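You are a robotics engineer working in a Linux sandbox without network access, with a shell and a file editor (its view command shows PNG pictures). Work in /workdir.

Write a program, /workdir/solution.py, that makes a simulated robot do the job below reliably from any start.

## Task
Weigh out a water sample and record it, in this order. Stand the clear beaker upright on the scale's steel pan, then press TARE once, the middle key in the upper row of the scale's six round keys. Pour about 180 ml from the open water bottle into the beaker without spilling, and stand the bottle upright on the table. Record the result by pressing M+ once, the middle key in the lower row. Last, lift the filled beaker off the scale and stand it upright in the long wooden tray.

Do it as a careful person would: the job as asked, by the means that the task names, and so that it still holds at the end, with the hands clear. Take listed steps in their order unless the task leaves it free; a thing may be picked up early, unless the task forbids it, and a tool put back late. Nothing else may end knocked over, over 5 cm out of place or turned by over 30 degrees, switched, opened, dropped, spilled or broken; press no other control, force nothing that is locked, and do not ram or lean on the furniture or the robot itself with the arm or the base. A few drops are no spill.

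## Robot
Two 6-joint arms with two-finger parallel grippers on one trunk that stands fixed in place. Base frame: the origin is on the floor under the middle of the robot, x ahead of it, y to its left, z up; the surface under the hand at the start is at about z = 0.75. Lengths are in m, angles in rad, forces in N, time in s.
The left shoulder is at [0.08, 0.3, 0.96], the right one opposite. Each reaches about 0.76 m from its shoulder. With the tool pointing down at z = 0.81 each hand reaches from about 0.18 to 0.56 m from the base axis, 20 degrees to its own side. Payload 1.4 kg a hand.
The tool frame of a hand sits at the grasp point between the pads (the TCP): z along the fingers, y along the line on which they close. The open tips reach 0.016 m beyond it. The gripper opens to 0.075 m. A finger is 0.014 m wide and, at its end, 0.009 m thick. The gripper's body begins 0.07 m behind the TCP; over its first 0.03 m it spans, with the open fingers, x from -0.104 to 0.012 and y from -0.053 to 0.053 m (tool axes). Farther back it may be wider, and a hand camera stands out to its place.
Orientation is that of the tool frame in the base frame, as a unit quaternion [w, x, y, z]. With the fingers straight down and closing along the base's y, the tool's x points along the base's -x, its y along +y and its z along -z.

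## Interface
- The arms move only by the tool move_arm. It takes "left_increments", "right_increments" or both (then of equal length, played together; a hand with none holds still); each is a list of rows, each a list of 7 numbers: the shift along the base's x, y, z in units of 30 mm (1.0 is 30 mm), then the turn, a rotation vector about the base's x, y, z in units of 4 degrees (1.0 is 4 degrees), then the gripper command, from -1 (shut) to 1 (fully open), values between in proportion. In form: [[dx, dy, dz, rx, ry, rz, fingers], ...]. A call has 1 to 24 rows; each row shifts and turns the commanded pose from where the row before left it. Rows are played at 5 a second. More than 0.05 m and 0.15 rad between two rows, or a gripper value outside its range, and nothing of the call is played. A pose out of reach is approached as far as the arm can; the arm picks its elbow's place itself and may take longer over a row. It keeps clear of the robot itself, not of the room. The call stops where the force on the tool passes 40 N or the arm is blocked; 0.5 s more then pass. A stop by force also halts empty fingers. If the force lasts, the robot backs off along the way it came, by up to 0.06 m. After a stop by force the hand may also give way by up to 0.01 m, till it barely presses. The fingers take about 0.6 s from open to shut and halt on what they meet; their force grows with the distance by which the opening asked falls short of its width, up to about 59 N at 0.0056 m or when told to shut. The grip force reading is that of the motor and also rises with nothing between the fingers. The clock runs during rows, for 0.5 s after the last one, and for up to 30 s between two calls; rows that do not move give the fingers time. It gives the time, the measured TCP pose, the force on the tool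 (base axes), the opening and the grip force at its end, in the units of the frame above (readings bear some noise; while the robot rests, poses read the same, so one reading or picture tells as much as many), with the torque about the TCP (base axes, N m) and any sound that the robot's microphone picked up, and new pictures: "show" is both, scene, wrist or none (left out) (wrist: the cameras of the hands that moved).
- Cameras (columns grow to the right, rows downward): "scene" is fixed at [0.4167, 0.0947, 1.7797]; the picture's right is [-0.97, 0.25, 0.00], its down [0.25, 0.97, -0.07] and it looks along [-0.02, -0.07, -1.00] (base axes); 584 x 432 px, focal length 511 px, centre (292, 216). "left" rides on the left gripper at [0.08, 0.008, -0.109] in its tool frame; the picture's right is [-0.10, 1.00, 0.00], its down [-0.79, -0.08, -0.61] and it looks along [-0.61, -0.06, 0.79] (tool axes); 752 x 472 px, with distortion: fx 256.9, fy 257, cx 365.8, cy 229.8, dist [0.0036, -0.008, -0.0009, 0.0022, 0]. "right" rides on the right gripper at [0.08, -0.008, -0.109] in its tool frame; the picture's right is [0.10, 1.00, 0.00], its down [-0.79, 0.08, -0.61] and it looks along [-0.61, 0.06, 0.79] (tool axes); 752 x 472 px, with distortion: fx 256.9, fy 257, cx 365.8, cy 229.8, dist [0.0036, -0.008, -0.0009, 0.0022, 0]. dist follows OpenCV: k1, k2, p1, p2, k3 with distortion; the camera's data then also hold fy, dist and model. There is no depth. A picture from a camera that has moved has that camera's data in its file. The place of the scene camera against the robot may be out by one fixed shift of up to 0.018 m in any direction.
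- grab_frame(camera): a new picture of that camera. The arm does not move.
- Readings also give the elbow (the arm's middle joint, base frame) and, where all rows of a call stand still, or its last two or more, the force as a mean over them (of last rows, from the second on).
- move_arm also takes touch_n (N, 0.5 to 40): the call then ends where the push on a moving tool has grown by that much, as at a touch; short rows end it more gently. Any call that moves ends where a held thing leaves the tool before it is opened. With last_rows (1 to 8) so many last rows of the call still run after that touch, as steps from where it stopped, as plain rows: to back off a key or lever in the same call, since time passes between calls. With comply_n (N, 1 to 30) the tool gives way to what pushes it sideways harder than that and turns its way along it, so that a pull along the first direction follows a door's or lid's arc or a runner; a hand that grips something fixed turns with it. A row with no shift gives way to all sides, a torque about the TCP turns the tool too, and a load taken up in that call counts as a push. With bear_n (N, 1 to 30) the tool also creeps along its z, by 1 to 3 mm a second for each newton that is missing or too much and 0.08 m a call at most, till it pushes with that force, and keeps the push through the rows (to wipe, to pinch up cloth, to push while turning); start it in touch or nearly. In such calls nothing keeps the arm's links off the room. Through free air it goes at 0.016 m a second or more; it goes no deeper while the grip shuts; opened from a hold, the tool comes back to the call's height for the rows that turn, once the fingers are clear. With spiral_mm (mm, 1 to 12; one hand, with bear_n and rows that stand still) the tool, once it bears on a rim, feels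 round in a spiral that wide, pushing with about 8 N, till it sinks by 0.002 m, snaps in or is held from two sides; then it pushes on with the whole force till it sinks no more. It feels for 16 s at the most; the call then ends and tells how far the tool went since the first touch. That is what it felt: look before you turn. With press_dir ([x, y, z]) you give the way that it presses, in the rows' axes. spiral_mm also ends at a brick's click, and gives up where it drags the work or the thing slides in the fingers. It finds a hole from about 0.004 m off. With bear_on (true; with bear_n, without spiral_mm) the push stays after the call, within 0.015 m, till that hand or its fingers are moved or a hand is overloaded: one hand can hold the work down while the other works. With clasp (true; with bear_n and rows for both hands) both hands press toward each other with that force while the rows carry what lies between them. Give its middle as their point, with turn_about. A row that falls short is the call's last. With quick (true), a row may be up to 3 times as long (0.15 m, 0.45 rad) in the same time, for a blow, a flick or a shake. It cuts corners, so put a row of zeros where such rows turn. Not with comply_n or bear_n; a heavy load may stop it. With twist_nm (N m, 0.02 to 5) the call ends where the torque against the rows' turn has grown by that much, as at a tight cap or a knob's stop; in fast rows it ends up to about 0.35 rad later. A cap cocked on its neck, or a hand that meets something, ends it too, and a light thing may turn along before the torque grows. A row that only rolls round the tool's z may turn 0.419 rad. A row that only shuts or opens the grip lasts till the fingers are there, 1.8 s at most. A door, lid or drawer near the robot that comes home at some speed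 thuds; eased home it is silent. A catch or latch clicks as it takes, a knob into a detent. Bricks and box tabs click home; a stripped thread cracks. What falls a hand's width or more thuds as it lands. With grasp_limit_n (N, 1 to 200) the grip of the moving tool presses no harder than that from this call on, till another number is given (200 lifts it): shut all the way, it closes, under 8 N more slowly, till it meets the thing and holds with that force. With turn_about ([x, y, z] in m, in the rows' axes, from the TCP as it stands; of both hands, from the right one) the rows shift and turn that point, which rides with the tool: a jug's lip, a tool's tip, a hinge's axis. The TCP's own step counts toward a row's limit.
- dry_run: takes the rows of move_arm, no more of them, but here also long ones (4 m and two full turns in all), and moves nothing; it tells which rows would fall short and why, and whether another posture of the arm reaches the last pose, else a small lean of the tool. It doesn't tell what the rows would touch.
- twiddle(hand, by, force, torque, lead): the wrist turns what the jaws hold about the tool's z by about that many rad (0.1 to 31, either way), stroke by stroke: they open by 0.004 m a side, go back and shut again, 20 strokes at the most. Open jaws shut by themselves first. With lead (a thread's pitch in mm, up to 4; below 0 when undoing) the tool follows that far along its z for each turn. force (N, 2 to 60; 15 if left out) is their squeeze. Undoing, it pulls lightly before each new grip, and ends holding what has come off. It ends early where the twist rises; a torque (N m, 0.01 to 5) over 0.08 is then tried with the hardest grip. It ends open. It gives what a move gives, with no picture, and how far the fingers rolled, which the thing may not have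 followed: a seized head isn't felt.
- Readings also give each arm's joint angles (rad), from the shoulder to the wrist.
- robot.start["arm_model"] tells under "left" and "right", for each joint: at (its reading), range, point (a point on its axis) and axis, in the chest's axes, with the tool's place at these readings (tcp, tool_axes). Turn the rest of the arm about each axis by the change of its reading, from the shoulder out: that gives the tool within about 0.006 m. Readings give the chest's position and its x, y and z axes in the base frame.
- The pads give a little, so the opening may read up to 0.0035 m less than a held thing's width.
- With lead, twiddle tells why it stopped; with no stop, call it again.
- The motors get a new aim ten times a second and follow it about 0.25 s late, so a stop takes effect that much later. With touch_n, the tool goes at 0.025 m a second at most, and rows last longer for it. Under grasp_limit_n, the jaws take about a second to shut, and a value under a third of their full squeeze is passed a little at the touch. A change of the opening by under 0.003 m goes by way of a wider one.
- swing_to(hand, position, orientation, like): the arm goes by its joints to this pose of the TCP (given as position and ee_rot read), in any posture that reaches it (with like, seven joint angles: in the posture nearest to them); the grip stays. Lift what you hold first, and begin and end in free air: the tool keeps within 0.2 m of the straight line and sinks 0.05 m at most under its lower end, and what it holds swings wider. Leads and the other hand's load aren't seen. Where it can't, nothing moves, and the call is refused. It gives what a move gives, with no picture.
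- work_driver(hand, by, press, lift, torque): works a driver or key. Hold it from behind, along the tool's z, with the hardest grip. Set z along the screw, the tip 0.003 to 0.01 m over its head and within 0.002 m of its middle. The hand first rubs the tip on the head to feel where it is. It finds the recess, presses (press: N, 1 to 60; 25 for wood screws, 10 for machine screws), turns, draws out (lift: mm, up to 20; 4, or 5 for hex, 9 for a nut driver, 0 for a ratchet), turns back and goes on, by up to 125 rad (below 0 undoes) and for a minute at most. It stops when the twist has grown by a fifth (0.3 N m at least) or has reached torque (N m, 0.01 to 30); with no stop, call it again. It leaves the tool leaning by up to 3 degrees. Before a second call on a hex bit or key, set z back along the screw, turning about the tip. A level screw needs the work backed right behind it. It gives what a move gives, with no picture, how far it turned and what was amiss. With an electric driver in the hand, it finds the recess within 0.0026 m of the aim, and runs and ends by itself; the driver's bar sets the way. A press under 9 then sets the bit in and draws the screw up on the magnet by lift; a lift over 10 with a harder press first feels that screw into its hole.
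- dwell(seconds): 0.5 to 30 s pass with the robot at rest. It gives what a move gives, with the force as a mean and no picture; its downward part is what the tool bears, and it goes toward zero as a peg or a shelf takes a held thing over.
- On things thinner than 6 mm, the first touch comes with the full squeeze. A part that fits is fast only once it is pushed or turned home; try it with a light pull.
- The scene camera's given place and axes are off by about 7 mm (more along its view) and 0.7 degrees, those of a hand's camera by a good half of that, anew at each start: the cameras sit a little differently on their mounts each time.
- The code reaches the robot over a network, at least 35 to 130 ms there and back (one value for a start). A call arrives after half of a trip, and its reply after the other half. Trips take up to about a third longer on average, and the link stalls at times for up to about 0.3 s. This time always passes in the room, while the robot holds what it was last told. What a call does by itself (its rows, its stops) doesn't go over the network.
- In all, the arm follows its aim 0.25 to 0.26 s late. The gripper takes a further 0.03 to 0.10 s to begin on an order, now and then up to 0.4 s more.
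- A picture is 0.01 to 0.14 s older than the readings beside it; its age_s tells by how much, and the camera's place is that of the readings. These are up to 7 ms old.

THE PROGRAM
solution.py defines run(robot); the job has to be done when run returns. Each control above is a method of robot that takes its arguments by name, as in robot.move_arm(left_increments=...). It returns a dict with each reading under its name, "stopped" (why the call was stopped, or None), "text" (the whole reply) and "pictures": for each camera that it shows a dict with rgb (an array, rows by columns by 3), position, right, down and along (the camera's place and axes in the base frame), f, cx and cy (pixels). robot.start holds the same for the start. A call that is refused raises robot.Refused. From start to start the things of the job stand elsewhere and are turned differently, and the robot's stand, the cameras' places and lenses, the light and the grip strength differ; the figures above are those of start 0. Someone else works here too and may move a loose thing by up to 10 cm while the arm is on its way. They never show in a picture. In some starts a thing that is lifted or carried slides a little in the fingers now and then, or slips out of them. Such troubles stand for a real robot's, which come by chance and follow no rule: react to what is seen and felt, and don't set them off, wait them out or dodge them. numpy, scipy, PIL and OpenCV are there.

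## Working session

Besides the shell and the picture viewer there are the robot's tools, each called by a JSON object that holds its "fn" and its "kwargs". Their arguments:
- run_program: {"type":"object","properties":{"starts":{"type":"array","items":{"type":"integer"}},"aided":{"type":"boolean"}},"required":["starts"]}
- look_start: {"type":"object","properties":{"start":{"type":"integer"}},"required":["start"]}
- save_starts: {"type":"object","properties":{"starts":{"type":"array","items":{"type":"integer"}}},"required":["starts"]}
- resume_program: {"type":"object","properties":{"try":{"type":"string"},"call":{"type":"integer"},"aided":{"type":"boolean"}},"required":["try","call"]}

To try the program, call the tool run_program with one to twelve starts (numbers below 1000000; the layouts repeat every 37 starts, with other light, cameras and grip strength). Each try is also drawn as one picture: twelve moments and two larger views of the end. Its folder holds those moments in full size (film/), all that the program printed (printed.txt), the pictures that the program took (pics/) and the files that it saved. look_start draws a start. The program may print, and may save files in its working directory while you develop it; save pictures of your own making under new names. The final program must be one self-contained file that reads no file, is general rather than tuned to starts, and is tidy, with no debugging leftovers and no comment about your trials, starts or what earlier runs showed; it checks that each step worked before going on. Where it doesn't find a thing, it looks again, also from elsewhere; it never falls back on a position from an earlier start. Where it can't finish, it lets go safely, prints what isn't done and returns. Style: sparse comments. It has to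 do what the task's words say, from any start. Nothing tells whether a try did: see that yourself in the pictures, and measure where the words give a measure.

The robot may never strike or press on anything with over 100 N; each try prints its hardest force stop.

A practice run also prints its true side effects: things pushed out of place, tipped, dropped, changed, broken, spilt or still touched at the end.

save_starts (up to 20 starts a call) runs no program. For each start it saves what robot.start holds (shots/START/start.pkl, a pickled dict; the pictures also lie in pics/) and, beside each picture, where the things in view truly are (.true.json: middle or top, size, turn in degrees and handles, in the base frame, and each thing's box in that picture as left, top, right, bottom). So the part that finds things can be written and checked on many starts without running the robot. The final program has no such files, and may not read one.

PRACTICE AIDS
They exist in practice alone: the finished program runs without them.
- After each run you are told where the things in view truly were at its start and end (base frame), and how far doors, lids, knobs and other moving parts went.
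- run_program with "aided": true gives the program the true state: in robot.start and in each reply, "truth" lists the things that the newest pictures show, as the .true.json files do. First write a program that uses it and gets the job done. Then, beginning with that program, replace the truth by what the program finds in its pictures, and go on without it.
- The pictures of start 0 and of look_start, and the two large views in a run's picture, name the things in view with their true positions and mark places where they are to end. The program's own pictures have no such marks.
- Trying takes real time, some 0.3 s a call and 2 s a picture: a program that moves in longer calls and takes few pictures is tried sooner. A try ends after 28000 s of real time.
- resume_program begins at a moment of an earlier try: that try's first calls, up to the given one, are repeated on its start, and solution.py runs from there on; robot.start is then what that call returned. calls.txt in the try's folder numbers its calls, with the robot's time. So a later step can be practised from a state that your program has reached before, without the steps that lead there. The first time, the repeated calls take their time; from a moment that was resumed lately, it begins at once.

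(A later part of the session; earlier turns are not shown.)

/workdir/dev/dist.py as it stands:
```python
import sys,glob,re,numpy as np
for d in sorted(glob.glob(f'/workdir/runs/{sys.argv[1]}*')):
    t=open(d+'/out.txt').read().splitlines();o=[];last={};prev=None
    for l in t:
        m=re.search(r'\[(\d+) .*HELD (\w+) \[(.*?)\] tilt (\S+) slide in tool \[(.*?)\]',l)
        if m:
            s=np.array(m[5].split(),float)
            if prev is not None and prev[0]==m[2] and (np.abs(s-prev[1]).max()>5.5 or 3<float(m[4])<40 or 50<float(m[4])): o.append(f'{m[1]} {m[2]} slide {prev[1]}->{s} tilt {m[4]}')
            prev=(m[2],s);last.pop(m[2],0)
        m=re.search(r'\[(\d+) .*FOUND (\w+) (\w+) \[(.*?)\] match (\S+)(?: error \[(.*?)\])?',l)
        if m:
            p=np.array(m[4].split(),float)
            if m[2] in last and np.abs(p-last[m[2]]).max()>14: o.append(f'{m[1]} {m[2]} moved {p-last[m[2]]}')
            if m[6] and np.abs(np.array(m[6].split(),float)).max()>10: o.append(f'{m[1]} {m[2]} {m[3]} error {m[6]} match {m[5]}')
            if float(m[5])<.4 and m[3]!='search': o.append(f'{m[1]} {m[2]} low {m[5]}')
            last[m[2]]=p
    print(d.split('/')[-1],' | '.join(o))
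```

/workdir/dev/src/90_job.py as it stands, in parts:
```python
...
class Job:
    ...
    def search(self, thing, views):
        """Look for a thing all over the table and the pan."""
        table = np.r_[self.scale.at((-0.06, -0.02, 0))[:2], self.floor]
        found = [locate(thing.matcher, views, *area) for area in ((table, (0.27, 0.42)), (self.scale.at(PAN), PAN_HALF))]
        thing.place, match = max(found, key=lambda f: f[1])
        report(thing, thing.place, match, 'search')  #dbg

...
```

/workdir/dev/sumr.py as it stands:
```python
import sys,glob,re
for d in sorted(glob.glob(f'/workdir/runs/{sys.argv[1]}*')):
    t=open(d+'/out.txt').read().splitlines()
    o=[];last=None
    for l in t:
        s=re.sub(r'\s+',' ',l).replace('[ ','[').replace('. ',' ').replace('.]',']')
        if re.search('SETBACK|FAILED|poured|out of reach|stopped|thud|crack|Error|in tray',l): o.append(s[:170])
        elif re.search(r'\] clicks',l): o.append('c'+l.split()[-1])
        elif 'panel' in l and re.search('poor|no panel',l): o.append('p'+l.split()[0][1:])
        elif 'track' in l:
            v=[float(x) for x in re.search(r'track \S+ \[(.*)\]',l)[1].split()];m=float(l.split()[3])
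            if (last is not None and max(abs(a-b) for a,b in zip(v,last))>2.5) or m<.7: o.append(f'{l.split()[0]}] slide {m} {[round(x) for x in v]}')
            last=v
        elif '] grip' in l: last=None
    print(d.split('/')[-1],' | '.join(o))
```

{"fn": "run_program", "kwargs": {"starts": [2,7,15,26,35,5], "aided": true}}

```text
start 2: the program ran to its end; ended at 380 s after 255 calls; force stops 0; side effects: none; picture: runs/015_start2/film.png
truly, at the start (base frame, m): lab beaker middle [0.608, -0.073, 0.797], turned 78.0 degrees; weighing surface top [0.638, 0.177, 0.857], turned 0.0 degrees; tare key middle [0.7, 0.047, 0.821], slid to -0.0 (shut 0.0, open 0.001); water bottle middle [0.444, -0.088, 0.856], turned -70.0 degrees; work table top [0.857, -0.2, 0.75], turned 0.0 degrees; memory plus key middle [0.695, 0.032, 0.809], slid to -0.0 (shut 0.0, open 0.001); weight tray top [0.59, -0.21, 0.756], turned 0.0 degrees; steel weighing bowl middle [0.5, -0.35, 0.774], turned 0.0 degrees; scale power switch middle [0.52, 0.141, 0.805], turned to 12.0 degrees (shut -12.0, open 12.0); wooden weight tray middle [0.59, -0.21, 0.758], turned 0.0 degrees; steel scale pan middle [0.638, 0.177, 0.851], turned 0.0 degrees; ballast tub middle [0.578, -0.512, 0.793], turned 28.0 degrees; bench scale middle [0.638, 0.151, 0.802], turned 0.0 degrees; soup spoon middle [0.675, -0.55, 0.759], turned 79.0 degrees; zero key middle [0.682, 0.047, 0.821], slid to -0.0 (shut 0.0, open 0.001); yellow sample dish middle [0.77, -0.34, 0.763], turned 0.0 degrees
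truly, at the end (base frame, m): lab beaker middle [0.586, -0.204, 0.803], turned 65.0 degrees; weighing surface top [0.638, 0.177, 0.857], turned 0.0 degrees; water bottle middle [0.669, 0.381, 0.856], turned -75.0 degrees; work table top [0.857, -0.2, 0.75], turned 0.0 degrees; weight tray top [0.59, -0.21, 0.756], turned 0.0 degrees; steel weighing bowl middle [0.5, -0.35, 0.774], turned 0.0 degrees; wooden weight tray middle [0.59, -0.21, 0.758], turned 0.0 degrees; scale power switch middle [0.52, 0.141, 0.805], turned to 12.0 degrees (shut -12.0, open 12.0); steel scale pan middle [0.638, 0.177, 0.851], turned 0.0 degrees; ballast tub middle [0.578, -0.512, 0.793], turned 28.0 degrees; bench scale middle [0.638, 0.151, 0.802], turned 0.0 degrees; nut middle [0.753, -0.337, 0.758], turned 13.0 degrees; pieces key middle [0.677, 0.032, 0.809], slid to -0.0 (shut 0.0, open 0.001); zero key middle [0.682, 0.047, 0.821], slid to -0.0 (shut 0.0, open 0.001); nut middle [0.763, -0.351, 0.758], turned 31.0 degrees; nut middle [0.772, -0.346, 0.766], turned 17.0 degrees
truly, parts that move: tare key slides from 0 (shut) to 1 (open) mm: -0 at the start, -0 to 1.2 on the way, -0 at the end; memory plus key slides from 0 (shut) to 1 (open) mm: -0 at the start, -0 to 1.1 on the way, -0 at the end; scale power switch turns from -12 (shut) to 12 (open) degrees: 12 at the start, 12 to 12 on the way, 12 at the end; zero key slides from 0 (shut) to 1 (open) mm: -0 at the start, -0 to -0 on the way, -0 at the end; pieces key slides from 0 (shut) to 1 (open) mm: -0 at the start, -0 to -0 on the way, -0 at the end; cal key slides from 0 (shut) to 1 (open) mm: -0 at the start, -0 to -0 on the way, -0 at the end; weight case lid turns from 0 (shut) to 105 (open) degrees: -0 at the start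, -0 to -0 on the way, -0 at the end; unit key slides from 0 (shut) to 1 (open) mm: -0 at the start, -0 to -0 on the way, -0 at the end
Done: 181 g of water weighed out and recorded.

start 7: the program ran to its end; ended at 377 s after 267 calls; force stops 0; side effects: none; picture: runs/015_start7/film.png
truly, at the start (base frame, m): lab beaker middle [0.687, -0.165, 0.797], turned -97.0 degrees; weighing surface top [0.588, 0.177, 0.857], turned 0.0 degrees; tare key middle [0.65, 0.047, 0.821], slid to -0.0 (shut 0.0, open 0.001); water bottle middle [0.476, -0.07, 0.856], turned -25.0 degrees; work table top [0.807, -0.2, 0.75], turned 0.0 degrees; memory plus key middle [0.645, 0.032, 0.809], slid to -0.0 (shut 0.0, open 0.001); weight tray top [0.468, -0.202, 0.756], turned 177.0 degrees; steel weighing bowl middle [0.45, -0.35, 0.774], turned 0.0 degrees; wooden weight tray middle [0.468, -0.202, 0.758], turned 177.0 degrees; scale power switch middle [0.47, 0.141, 0.805], turned to 12.0 degrees (shut -12.0, open 12.0); steel scale pan middle [0.588, 0.177, 0.851], turned 0.0 degrees; bench scale middle [0.588, 0.151, 0.802], turned 0.0 degrees; ballast tub middle [0.528, -0.512, 0.793], turned 28.0 degrees; zero key middle [0.632, 0.047, 0.821], slid to -0.0 (shut 0.0, open 0.001); yellow sample dish middle [0.72, -0.34, 0.763], turned 0.0 degrees; nut middle [0.722, -0.346, 0.766], turned 17.0 degrees
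truly, at the end (base frame, m): lab beaker middle [0.469, -0.192, 0.803], turned -100.0 degrees; weighing surface top [0.588, 0.177, 0.857], turned 0.0 degrees; tare key middle [0.65, 0.047, 0.821], slid to -0.0 (shut 0.0, open 0.001); water bottle middle [0.624, 0.379, 0.856], turned -20.0 degrees; work table top [0.807, -0.2, 0.75], turned 0.0 degrees; weight tray top [0.468, -0.202, 0.756], turned 177.0 degrees; wooden weight tray middle [0.468, -0.202, 0.758], turned 177.0 degrees; steel weighing bowl middle [0.45, -0.35, 0.774], turned 0.0 degrees; scale power switch middle [0.47, 0.141, 0.805], turned to 12.0 degrees (shut -12.0, open 12.0); steel scale pan middle [0.588, 0.177, 0.851], turned 0.0 degrees; bench scale middle [0.588, 0.151, 0.802], turned 0.0 degrees; ballast tub middle [0.528, -0.512, 0.793], turned 28.0 degrees; zero key middle [0.632, 0.047, 0.821], slid to -0.0 (shut 0.0, open 0.001); pieces key middle [0.627, 0.032, 0.809], slid to -0.0 (shut 0.0, open 0.001); unit key middle [0.668, 0.047, 0.821], slid to -0.0 (shut 0.0, open 0.001); nut middle [0.713, -0.351, 0.758], turned 31.0 degrees
truly, parts that move: tare key slides from 0 (shut) to 1 (open) mm: -0 at the start, -0 to 0.3 on the way, -0 at the end; memory plus key slides from 0 (shut) to 1 (open) mm: -0 at the start, -0 to 1.2 on the way, -0 at the end; scale power switch turns from -12 (shut) to 12 (open) degrees: 12 at the start, 12 to 12 on the way, 12 at the end; zero key slides from 0 (shut) to 1 (open) mm: -0 at the start, -0 to -0 on the way, -0 at the end; pieces key slides from 0 (shut) to 1 (open) mm: -0 at the start, -0 to -0 on the way, -0 at the end; unit key slides from 0 (shut) to 1 (open) mm: -0 at the start, -0 to -0 on the way, -0 at the end; cal key slides from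 0 (shut) to 1 (open) mm: -0 at the start, -0 to -0 on the way, -0 at the end; weight case lid turns from 0 (shut) to 105 (open) degrees: -0 at the start, -0 to -0 on the way, -0 at the end
Done: 178 g of water weighed out and recorded.

start 15: the program ran to its end; ended at 381 s after 261 calls; force stops 0; side effects: none; picture: runs/015_start15/film.png
truly, at the start (base frame, m): lab beaker middle [0.706, -0.011, 0.797], turned 32.0 degrees; weighing surface top [0.638, 0.227, 0.857], turned 0.0 degrees; tare key middle [0.7, 0.097, 0.821], slid to -0.0 (shut 0.0, open 0.001); water bottle middle [0.435, 0.111, 0.856], turned 76.0 degrees; memory plus key middle [0.695, 0.082, 0.809], slid to -0.0 (shut 0.0, open 0.001); weight tray top [0.59, -0.16, 0.756], turned 0.0 degrees; steel weighing bowl middle [0.5, -0.3, 0.774], turned 0.0 degrees; scale power switch middle [0.52, 0.191, 0.805], turned to 12.0 degrees (shut -12.0, open 12.0); steel scale pan middle [0.638, 0.227, 0.851], turned 0.0 degrees; ballast tub middle [0.578, -0.462, 0.793], turned 28.0 degrees; wooden weight tray middle [0.59, -0.16, 0.758], turned 0.0 degrees; bench scale middle [0.638, 0.201, 0.802], turned 0.0 degrees; soup spoon middle [0.675, -0.5, 0.759], turned 79.0 degrees; zero key middle [0.682, 0.097, 0.821], slid to -0.0 (shut 0.0, open 0.001); pieces key middle [0.677, 0.082, 0.809], slid to -0.0 (shut 0.0, open 0.001); nut middle [0.753, -0.287, 0.758], turned 13.0 degrees
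truly, at the end (base frame, m): lab beaker middle [0.582, -0.154, 0.803], turned 29.0 degrees; weighing surface top [0.638, 0.227, 0.857], turned 0.0 degrees; tare key middle [0.7, 0.097, 0.821], slid to -0.0 (shut 0.0, open 0.001); water bottle middle [0.669, 0.427, 0.856], turned 135.0 degrees; work table top [0.857, -0.15, 0.75], turned 0.0 degrees; weight tray top [0.59, -0.16, 0.756], turned 0.0 degrees; steel weighing bowl middle [0.5, -0.3, 0.774], turned 0.0 degrees; wooden weight tray middle [0.59, -0.16, 0.758], turned 0.0 degrees; scale power switch middle [0.52, 0.191, 0.805], turned to 12.0 degrees (shut -12.0, open 12.0); steel scale pan middle [0.638, 0.227, 0.851], turned 0.0 degrees; bench scale middle [0.638, 0.201, 0.802], turned 0.0 degrees; ballast tub middle [0.578, -0.462, 0.793], turned 28.0 degrees; nut middle [0.753, -0.287, 0.758], turned 13.0 degrees; nut middle [0.763, -0.301, 0.758], turned 31.0 degrees; nut middle [0.772, -0.296, 0.766], turned 17.0 degrees; yellow sample dish middle [0.77, -0.29, 0.763], turned 0.0 degrees
truly, parts that move: tare key slides from 0 (shut) to 1 (open) mm: -0 at the start, -0 to 1.1 on the way, -0 at the end; memory plus key slides from 0 (shut) to 1 (open) mm: -0 at the start, -0 to 1 on the way, -0 at the end; scale power switch turns from -12 (shut) to 12 (open) degrees: 12 at the start, 12 to 12 on the way, 12 at the end; zero key slides from 0 (shut) to 1 (open) mm: -0 at the start, -0 to -0 on the way, -0 at the end; pieces key slides from 0 (shut) to 1 (open) mm: -0 at the start, -0 to -0 on the way, -0 at the end; unit key slides from 0 (shut) to 1 (open) mm: -0 at the start, -0 to -0 on the way, -0 at the end; cal key slides from 0 (shut) to 1 (open) mm: -0 at the start, -0 to -0 on the way,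 -0 at the end; weight case lid turns from 0 (shut) to 105 (open) degrees: -0 at the start, -0 to -0 on the way, -0 at the end
Done: 181 g of water weighed out and recorded.

start 26: the program ran to its end; ended at 380 s after 259 calls; force stops 0; side effects: none; picture: runs/015_start26/film.png
truly, at the start (base frame, m): lab beaker middle [0.593, -0.07, 0.797], turned 95.0 degrees; weighing surface top [0.538, 0.177, 0.857], turned 0.0 degrees; tare key middle [0.6, 0.047, 0.821], slid to -0.0 (shut 0.0, open 0.001); water bottle middle [0.355, 0.072, 0.856], turned 20.0 degrees; work table top [0.757, -0.2, 0.75], turned 0.0 degrees; memory plus key middle [0.595, 0.032, 0.809], slid to -0.0 (shut 0.0, open 0.001); weight tray top [0.49, -0.21, 0.756], turned 0.0 degrees; steel weighing bowl middle [0.4, -0.35, 0.774], turned 0.0 degrees; scale power switch middle [0.42, 0.141, 0.805], turned to 12.0 degrees (shut -12.0, open 12.0); wooden weight tray middle [0.49, -0.21, 0.758], turned 0.0 degrees; steel scale pan middle [0.538, 0.177, 0.851], turned 0.0 degrees; bench scale middle [0.538, 0.151, 0.802], turned 0.0 degrees; ballast tub middle [0.478, -0.512, 0.793], turned 28.0 degrees; nut middle [0.653, -0.337, 0.758], turned 13.0 degrees; nut middle [0.663, -0.351, 0.758], turned 31.0 degrees; nut middle [0.672, -0.346, 0.766], turned 17.0 degrees
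truly, at the end (base frame, m): lab beaker middle [0.483, -0.206, 0.803], turned 84.0 degrees; weighing surface top [0.538, 0.177, 0.857], turned 0.0 degrees; water bottle middle [0.569, 0.38, 0.856], turned 96.0 degrees; work table top [0.757, -0.2, 0.75], turned 0.0 degrees; weight tray top [0.49, -0.21, 0.756], turned 0.0 degrees; steel weighing bowl middle [0.4, -0.35, 0.774], turned 0.0 degrees; steel scale pan middle [0.538, 0.177, 0.851], turned 0.0 degrees; wooden weight tray middle [0.49, -0.21, 0.758], turned 0.0 degrees; scale power switch middle [0.42, 0.141, 0.805], turned to 12.0 degrees (shut -12.0, open 12.0); bench scale middle [0.538, 0.151, 0.802], turned 0.0 degrees; ballast tub middle [0.478, -0.512, 0.793], turned 28.0 degrees; zero key middle [0.582, 0.047, 0.821], slid to -0.0 (shut 0.0, open 0.001); nut middle [0.653, -0.337, 0.758], turned 13.0 degrees; pieces key middle [0.577, 0.032, 0.809], slid to -0.0 (shut 0.0, open 0.001); nut middle [0.663, -0.351, 0.758], turned 31.0 degrees; nut middle [0.672, -0.346, 0.766], turned 17.0 degrees
truly, parts that move: tare key slides from 0 (shut) to 1 (open) mm: -0 at the start, -0 to 0.9 on the way, -0 at the end; memory plus key slides from 0 (shut) to 1 (open) mm: -0 at the start, -0 to 0.5 on the way, -0 at the end; scale power switch turns from -12 (shut) to 12 (open) degrees: 12 at the start, 12 to 12 on the way, 12 at the end; zero key slides from 0 (shut) to 1 (open) mm: -0 at the start, -0 to -0 on the way, -0 at the end; pieces key slides from 0 (shut) to 1 (open) mm: -0 at the start, -0 to -0 on the way, -0 at the end; cal key slides from 0 (shut) to 1 (open) mm: -0 at the start, -0 to -0 on the way, -0 at the end; unit key slides from 0 (shut) to 1 (open) mm: -0 at the start, -0 to -0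 on the way, -0 at the end; weight case lid turns from 0 (shut) to 105 (open) degrees: -0 at the start, -0 to -0 on the way, -0 at the end
Done: 180 g of water weighed out and recorded.

start 35: the program ran to its end; ended at 383 s after 256 calls; force stops 0; side effects: none; picture: runs/015_start35/film.png
truly, at the start (base frame, m): lab beaker middle [0.747, -0.061, 0.797], turned -168.0 degrees; weighing surface top [0.588, 0.177, 0.857], turned 0.0 degrees; tare key middle [0.65, 0.047, 0.821], slid to -0.0 (shut 0.0, open 0.001); water bottle middle [0.386, -0.048, 0.856], turned 150.0 degrees; work table top [0.807, -0.2, 0.75], turned 0.0 degrees; memory plus key middle [0.645, 0.032, 0.809], slid to -0.0 (shut 0.0, open 0.001); weight tray top [0.54, -0.21, 0.756], turned 0.0 degrees; steel weighing bowl middle [0.45, -0.35, 0.774], turned 0.0 degrees; scale power switch middle [0.47, 0.141, 0.805], turned to 12.0 degrees (shut -12.0, open 12.0); wooden weight tray middle [0.54, -0.21, 0.758], turned 0.0 degrees; steel scale pan middle [0.588, 0.177, 0.851], turned 0.0 degrees; bench scale middle [0.588, 0.151, 0.802], turned 0.0 degrees; ballast tub middle [0.528, -0.512, 0.793], turned 28.0 degrees; nut middle [0.703, -0.337, 0.758], turned 13.0 degrees; nut middle [0.713, -0.351, 0.758], turned 31.0 degrees; soup spoon middle [0.625, -0.55, 0.759], turned 79.0 degrees
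truly, at the end (base frame, m): lab beaker middle [0.537, -0.203, 0.803], turned -175.0 degrees; weighing surface top [0.588, 0.177, 0.857], turned 0.0 degrees; water bottle middle [0.623, 0.376, 0.856], turned -150.0 degrees; work table top [0.807, -0.2, 0.75], turned 0.0 degrees; weight tray top [0.54, -0.21, 0.756], turned 0.0 degrees; steel weighing bowl middle [0.45, -0.35, 0.774], turned 0.0 degrees; wooden weight tray middle [0.54, -0.21, 0.758], turned 0.0 degrees; scale power switch middle [0.47, 0.141, 0.805], turned to 12.0 degrees (shut -12.0, open 12.0); steel scale pan middle [0.588, 0.177, 0.851], turned 0.0 degrees; bench scale middle [0.588, 0.151, 0.802], turned 0.0 degrees; ballast tub middle [0.528, -0.512, 0.793], turned 28.0 degrees; nut middle [0.703, -0.337, 0.758], turned 13.0 degrees; pieces key middle [0.627, 0.032, 0.809], slid to -0.0 (shut 0.0, open 0.001); zero key middle [0.632, 0.047, 0.821], slid to -0.0 (shut 0.0, open 0.001); nut middle [0.713, -0.351, 0.758], turned 31.0 degrees; nut middle [0.722, -0.346, 0.766], turned 17.0 degrees
truly, parts that move: tare key slides from 0 (shut) to 1 (open) mm: -0 at the start, -0 to 0.4 on the way, -0 at the end; memory plus key slides from 0 (shut) to 1 (open) mm: -0 at the start, -0 to 1.1 on the way, -0 at the end; scale power switch turns from -12 (shut) to 12 (open) degrees: 12 at the start, 12 to 12 on the way, 12 at the end; zero key slides from 0 (shut) to 1 (open) mm: -0 at the start, -0 to -0 on the way, -0 at the end; pieces key slides from 0 (shut) to 1 (open) mm: -0 at the start, -0 to -0 on the way, -0 at the end; cal key slides from 0 (shut) to 1 (open) mm: -0 at the start, -0 to -0 on the way, -0 at the end; unit key slides from 0 (shut) to 1 (open) mm: -0 at the start, -0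 to -0 on the way, -0 at the end; weight case lid turns from 0 (shut) to 105 (open) degrees: -0 at the start, -0 to -0 on the way, -0 at the end
Done: 176 g of water weighed out and recorded.

start 5: the program ran to its end; ended at 386 s after 258 calls; force stops 0; side effects: none; picture: runs/015_start5/film.png
truly, at the start (base frame, m): lab beaker middle [0.561, -0.006, 0.797], turned -6.0 degrees; weighing surface top [0.588, 0.227, 0.857], turned 0.0 degrees; tare key middle [0.65, 0.097, 0.821], slid to -0.0 (shut 0.0, open 0.001); water bottle middle [0.4, -0.018, 0.856], turned 15.0 degrees; work table top [0.807, -0.15, 0.75], turned 0.0 degrees; weight tray top [0.547, -0.147, 0.756], turned 178.0 degrees; steel weighing bowl middle [0.45, -0.3, 0.774], turned 0.0 degrees; scale power switch middle [0.47, 0.191, 0.805], turned to 12.0 degrees (shut -12.0, open 12.0); steel scale pan middle [0.588, 0.227, 0.851], turned 0.0 degrees; ballast tub middle [0.528, -0.462, 0.793], turned 28.0 degrees; bench scale middle [0.588, 0.201, 0.802], turned 0.0 degrees; wooden weight tray middle [0.547, -0.147, 0.758], turned 178.0 degrees; soup spoon middle [0.625, -0.5, 0.759], turned 79.0 degrees; zero key middle [0.632, 0.097, 0.821], slid to -0.0 (shut 0.0, open 0.001); nut middle [0.703, -0.287, 0.758], turned 13.0 degrees; nut middle [0.713, -0.301, 0.758], turned 31.0 degrees
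truly, at the end (base frame, m): lab beaker middle [0.541, -0.138, 0.803], turned -24.0 degrees; weighing surface top [0.588, 0.227, 0.857], turned 0.0 degrees; water bottle middle [0.615, 0.431, 0.856], turned 74.0 degrees; work table top [0.807, -0.15, 0.75], turned 0.0 degrees; weight tray top [0.547, -0.147, 0.756], turned 178.0 degrees; steel weighing bowl middle [0.45, -0.3, 0.774], turned 0.0 degrees; scale power switch middle [0.47, 0.191, 0.805], turned to 12.0 degrees (shut -12.0, open 12.0); wooden weight tray middle [0.547, -0.147, 0.758], turned 178.0 degrees; steel scale pan middle [0.588, 0.227, 0.851], turned 0.0 degrees; bench scale middle [0.588, 0.201, 0.802], turned 0.0 degrees; ballast tub middle [0.528, -0.462, 0.793], turned 28.0 degrees; nut middle [0.703, -0.287, 0.758], turned 13.0 degrees; zero key middle [0.632, 0.097, 0.821], slid to -0.0 (shut 0.0, open 0.001); nut middle [0.713, -0.301, 0.758], turned 31.0 degrees; nut middle [0.722, -0.296, 0.766], turned 17.0 degrees; yellow sample dish middle [0.72, -0.29, 0.763], turned 0.0 degrees
truly, parts that move: tare key slides from 0 (shut) to 1 (open) mm: -0 at the start, -0 to 1.2 on the way, -0 at the end; scale power switch turns from -12 (shut) to 12 (open) degrees: 12 at the start, 12 to 12 on the way, 12 at the end; zero key slides from 0 (shut) to 1 (open) mm: -0 at the start, -0 to -0 on the way, -0 at the end; unit key slides from 0 (shut) to 1 (open) mm: -0 at the start, -0 to -0 on the way, -0 at the end; memory plus key slides from 0 (shut) to 1 (open) mm: -0 at the start, -0 to 1.1 on the way, -0 at the end; pieces key slides from 0 (shut) to 1 (open) mm: -0 at the start, -0 to -0 on the way, -0 at the end; cal key slides from 0 (shut) to 1 (open) mm: -0 at the start, -0 to -0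 on the way, -0 at the end; weight case lid turns from 0 (shut) to 105 (open) degrees: -0 at the start, -0 to -0 on the way, -0 at the end
Done: 179 g of water weighed out and recorded.
```

```bash
cd /workdir/dev; python sumr.py 015; python dist.py 015; cat > tips.py <<'E'
import sys,glob,re
for d in sorted(glob.glob(f'/workdir/runs/{sys.argv[1]}*')):
    o=[]
    for l in open(d+'/out.txt'):
        m=re.search(r'\] tip \[(.*?)\] (\{.*\})',l)
        if m:
            k=re.findall(r"'(\w)[\w ]*': ([\d.]+)",m[2]);o.append('('+' '.join('%d'%round(float(x)) for x in m[1].split())+')'+''.join(f'{a.upper()}{float(b)*1000:.1f}' for a,b in k))
        elif 'heard' in l: o.append('<'+l.split('heard')[1].strip()[:40]+'>')
        elif '] clicks' in l: o.append('||')
    print(d.split('/')[-1],*o)
E
python tips.py 015; grep -h "TRAY" ../runs/015*/out.txt | sed 's/  */ /g' | awk '{printf "%s; ", substr($0,index($0,"TRAY")+5)} END{print ""}' | sed 's/\[[^]]*\] \(-\?[0-9]*\) match/\1/g; s/error//g' | cut -c1-1500
```

```text
015_start15 p22 | [43] slide 0.94 [3, 0, 1, 0, 0, 0] | c1 | [183 250s] poured 181 | c1 | [260 375s] in tray [-4.48 2.61 -0.5 ]
015_start2 p22 | c1 | [179 251s] poured 181 | c1 | [254 374s] in tray [-3.4 5.03 -0.5 ]
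015_start26 p22 | c1 | [182 251s] poured 180 | [185] slide 0.73 [-2, 0, 10, 0, -7, 0] | c1 | [258 374s] in tray [-14.05 0.41 -1.5 ]
015_start35 p22 | c1 | [175 249s] poured 176 | c1 | [255 377s] in tray [-18.2 2.91 1.5 ]
015_start5 p22 | c1 | [182 256s] poured 179 | c1 | [257 380s] in tray [2.24 -3.33 -2.5 ]
015_start7 p8 | p12 | p22 | c1 | [174 234s] poured 178 | c1 | [266 371s] in tray [-37.38 2.58 0.5 ]
015_start15 126 bottle slide [ 6.7  0.1 -2.3]->[ 6.7 -0.6 -1.8] tilt 64 | 130 bottle slide [ 6.7 -0.6 -1.8]->[ 6.5 -0.5 -1.8] tilt 66 | 134 bottle slide [ 6.5 -0.5 -1.8]->[ 5.8  0.3 -2.1] tilt 69 | 138 bottle slide [ 5.8  0.3 -2.1]->[ 6.2  0.1 -1.4] tilt 72 | 142 bottle slide [ 6.2  0.1 -1.4]->[ 6.4 -0.5 -1.1] tilt 74 | 146 bottle slide [ 6.4 -0.5 -1.1]->[ 6.3  0.7 -1.5] tilt 76 | 150 bottle slide [ 6.3  0.7 -1.5]->[ 5.9 -0.3 -1.8] tilt 79
015_start2 26 bottle wide error 10.1  1.9  2.9 match 0.49 | 120 bottle slide [ 9.2 -0.5 -1. ]->[ 7.9 -1.1 -0.4] tilt 64 | 124 bottle slide [ 7.9 -1.1 -0.4]->[ 7.8 -2.2 -0.9] tilt 67 | 128 bottle slide [ 7.8 -2.2 -0.9]->[ 7.7 -1.9 -0.8] tilt 69 | 132 bottle slide [ 7.7 -1.9 -0.8]->[ 7.2 -2.3 -1. ] tilt 72 | 136 bottle slide [ 7.2 -2.3 -1. ]->[ 7.6 -2.2 -0.5] tilt 74 | 140 bottle slide [ 7.6 -2.2 -0.5]->[ 7.1 -1.7 -0.6] tilt 77 | 191 bottle wide error 11.6 -3.3  0.9 match 0.48
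015_start26 54 bottle slide [ 2.9 -0.6  2. ]->[ 4.2  1.2 -3.9] tilt 0 | 125 bottle slide [ 5.3  1.5 -2.2]->[ 4.5  1.2 -1.9] tilt 64 | 129 bottle slide [ 4.5  1.2 -1.9]->[ 4.6  1.1 -1.9] tilt 67 | 133 bottle slide [ 4.6  1.1 -1.9]->[ 4.9  1.4 -1.6] tilt 69 | 137 bottle slide [ 4.9  1.4 -1.6]->[ 4.5  1.4 -1.6] tilt 71 | 138 beaker wide error  0.9 10.6 -3.1 match 0.51 | 141 bottle slide [ 4.5  1.4 -1.6]->[ 4.   1.1 -0.7] tilt 75 | 142 beaker wide error  1.4 11.6 -3.6 match 0.51 | 145 bottle slide [ 4.   1.1 -0.7]->[ 3.2  1.4 -0.9] tilt 77 | 146 beaker wide error  1.4 11.1 -3.6 match 0.53 | 185 bottle slide [ 3.2  1.4 -0.9]->[ 5.8  0.2 -2.3] tilt 5
015_start35 43 bottle slide [6.8 4.3 2.1]->[ 2.8 -2.   1.7] tilt 2 | 76 beaker slide [0.9 5.8 5. ]->[ 2.9 -0.8  1.7] tilt 0 | 122 bottle slide [3.8 1.3 1.1]->[2.7 1.7 1.5] tilt 64 | 126 bottle slide [2.7 1.7 1.5]->[2.7 2.  0.7] tilt 67 | 130 bottle slide [2.7 2.  0.7]->[2.8 1.5 0.5] tilt 69 | 134 bottle slide [2.8 1.5 0.5]->[2.7 1.6 0.3] tilt 72 | 138 bottle slide [2.7 1.6 0.3]->[2.6 1.5 1. ] tilt 74 | 142 bottle slide [2.6 1.5 1. ]->[2.  1.7 0.2] tilt 76 | 146 bottle slide [2.  1.7 0.2]->[2.  1.2 0.8] tilt 79 | 225 beaker low 0.37
015_start5 60 beaker moved [-63.  15.   0.] | 125 bottle slide [ 6.   2.1 -3.4]->[ 5.8  1.4 -2.6] tilt 65 | 129 bottle slide [ 5.8  1.4 -2.6]->[ 5.7  1.5 -3.1] tilt 67 | 133 bottle slide [ 5.7  1.5 -3.1]->[ 5.4  1.4 -2.8] tilt 69 | 134 beaker wide error  7.7 12.  -4.1 match 0.55 | 137 bottle slide [ 5.4  1.4 -2.8]->[ 5.6  1.7 -3.4] tilt 72 | 138 beaker wide error  7.7 11.5 -4.1 match 0.56 | 141 bottle slide [ 5.6  1.7 -3.4]->[ 5.5  1.4 -3.4] tilt 74 | 142 beaker wide error  7.7 11.5 -4.1 match 0.55 | 145 bottle slide [ 5.5  1.4 -3.4]->[ 5.5  1.8 -3.4] tilt 77
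015_start7 42 bottle slide [ 6.5 -0.   3.1]->[ 4.1  1.8 -5.7] tilt 1 | 73 beaker slide [-0.7  7.1  6.6]->[7.6 3.5 8.5] tilt 1 | 119 bottle slide [ 5.6  1.8 -1.2]->[ 5.2  2.6 -0.9] tilt 64 | 123 bottle slide [ 5.2  2.6 -0.9]->[ 5.7  2.6 -0.1] tilt 66 | 127 bottle slide [ 5.7  2.6 -0.1]->[ 5.1  2.5 -0.9] tilt 69 | 131 bottle slide [ 5.1  2.5 -0.9]->[ 5.8  3.1 -1. ] tilt 71 | 135 bottle slide [ 5.8  3.1 -1. ]->[ 5.6  3.1 -0.5] tilt 74 | 139 bottle slide [ 5.6  3.1 -0.5]->[ 5.1  2.3 -0. ] tilt 76 | 143 bottle slide [ 5.1  2.3 -0. ]->[5.5 2.8 0.1] tilt 78
015_start15 (4 5 30) (-1 -4 9) (0 1 11) (1 -2 7) <: click> (2 -1 5)T1.1 || (2 2 32) (0 0 16) (-1 0 9) (1 0 6) <: click> (2 1 5)M1.0 ||
015_start2 (4 1 31) (0 1 13) (2 0 8) <: click> (4 1 6)T1.2 || (3 2 33) (1 1 15) (1 0 7) <: click> (3 0 6)M1.1 ||
015_start26 (0 3 28) (1 1 17) (1 1 11) (1 2 6) <: click> (0 -1 2)T0.9 || (0 2 31) (-2 -2 16) (0 0 13) (-1 -1 2) <: click> (-1 -2 1)M0.5 ||
015_start35 (0 2 30) (1 0 16) (1 0 11) <: click> || (0 2 31) (0 -1 16) (1 1 11) (0 0 6) <: click> (1 0 3)M1.1 ||
015_start5 (3 3 30) (-1 0 14) (1 -1 5) <: click> (2 -2 3)T1.2 || (1 2 32) (1 0 17) (1 0 10) (1 1 6) <: click> (2 1 3)M1.1 ||
015_start7 (0 0 30) (1 1 17) (1 0 9) <: click> || (1 1 30) (1 1 16) (0 0 12) (-2 -4 5) (-4 -4 20) (2 3 25) (3 0 17) (1 1 11) (1 0 6) <: click> (2 -1 4)M1.2 ||
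right -1 0.47  [-7.9 4.7 -7.1] 0.0; left -2 0.82  [-10.9 -1.3 -7.1] 0.0; left -2 0.82  [-10.9 -1.3 -7.1] 0.0; left -2 0.71  [-10.9 -4.3 -7.1] 0.0; right -2 0.4  [-4.9 4.7 -7.1] 0.0; right -2 0.52  [-7.8 4.6 -7.1] 0.0; left -2 0.8  [-13.8 -1.4 -2.1] 0.0; left -2 0.81  [-13.8 -1.4 -2.1] 0.0; left -2 0.7  [-13.8 -1.4 -2.1] 0.0; right -2 0.42  [-4.8 1.6 -2.1] 0.0; right -1 0.41  [-7.9 7.7 -7.1] 0.0; left -2 0.81  [-13.9 -1.3 -7.1] 0.0; left -2 0.82  [-13.9 -1.3 -7.1] 0.0; left -2 0.67  [-13.9 -1.3 -7.1] 0.0; right -2 0.44  [ 4.1 4.7 -12.1] 0.0; right 0 0.5  [-8. 4.8 -7.1] 0.0; left -2 0.79  [-14. -1.2 -7.1] 0.0; left -2 0.79  [-14. -1.2 -7.1] 0.0; left -2 0.67  [-14. -1.2 -7.1] 0.0; right -2 0.46  [ 7. 1.8 -12.1] 0.0; right 177 0.55  [-6. 6.9 -7.1] 178.0; left 176 0.86  [-12. 6.9 -2.1] 178.0; left 176 0.85  [-12. 0.9 -7.1] 178.0; left 176 0.75  [-12. 0.9 -7.1] 178.0; right 177 0.5  [-3. 3.9 -7.1] 178.0; right -3 0.38  [-5. 8.5 -7.1] 177.0; left 0 0.83  [ -5. -6.5 -12.1] 177.0; left 0 0.84  [ -5. -6.5 -12.1] 177.0; left 0 0.74  [ -5. -6.5 -12.1] 177.0; right -1 0.41  [ 31. 5.5 -12.1] 177.0; 
```

```bash
cd /workdir; ls; ls dev; wc -l dev/src/*; cat dev/build.py
```

```text
dev
mont.py
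pics
runs
shots
show.py
solution.py
start0
tab.py
base0.py
build.py
cal.pkl
cal2.pkl
camlib.py
dbg.py
dist.py
e1.py
e2.py
e3.py
e4.py
e5.py
e6.py
e6_oldjob.py
e7.py
ed.py
fake.py
kin.py
kinpart.py
off.py
out.txt
panel.py
sol.py
src
src_v14
sumr.py
t1.py
t10.py
t11.py
t12.py
t13.py
t14.py
t2.py
t20.py
t21.py
t22.py
t23.py
t24.py
t25.py
t26.py
t27.py
t28.py
t3.py
t30.py
t31.py
t4.py
t40.py
t41.py
t42.py
t43.py
t44.py
t45.py
t46.py
t47.py
t5.py
t50.py
t51.py
t52.py
t53.py
t6.py
t60.py
t61.py
t62.py
t63.py
t64.py
t65.py
t66.py
t67.py
t68.py
t69.py
t7.py
t70.py
t71.py
t72.py
t73.py
t74.py
t75.py
t8.py
t9.py
tips.py
  261 dev/src/10_arm.py
   93 dev/src/20_view.py
  204 dev/src/30_panel.py
   31 dev/src/40_display.py
  184 dev/src/50_things.py
  569 dev/src/90_job.py
 1342 total
import glob,sys,re
src=''.join(open(f).read() for f in sorted(glob.glob('/workdir/dev/src/*.py')))
if 'final' in sys.argv:
    src=''.join(l for l in src.splitlines(True) if '#dbg' not in l).rstrip()+'\n'
else:
    src+=open('/workdir/dev/dbg.py').read()
    for f in sys.argv[1:]: src+='\n'+open('/workdir/dev/'+f).read()
open('/workdir/solution.py','w').write(src)
open('/workdir/dev/sol.py','w').write(src)
compile(src,'s','exec')
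```

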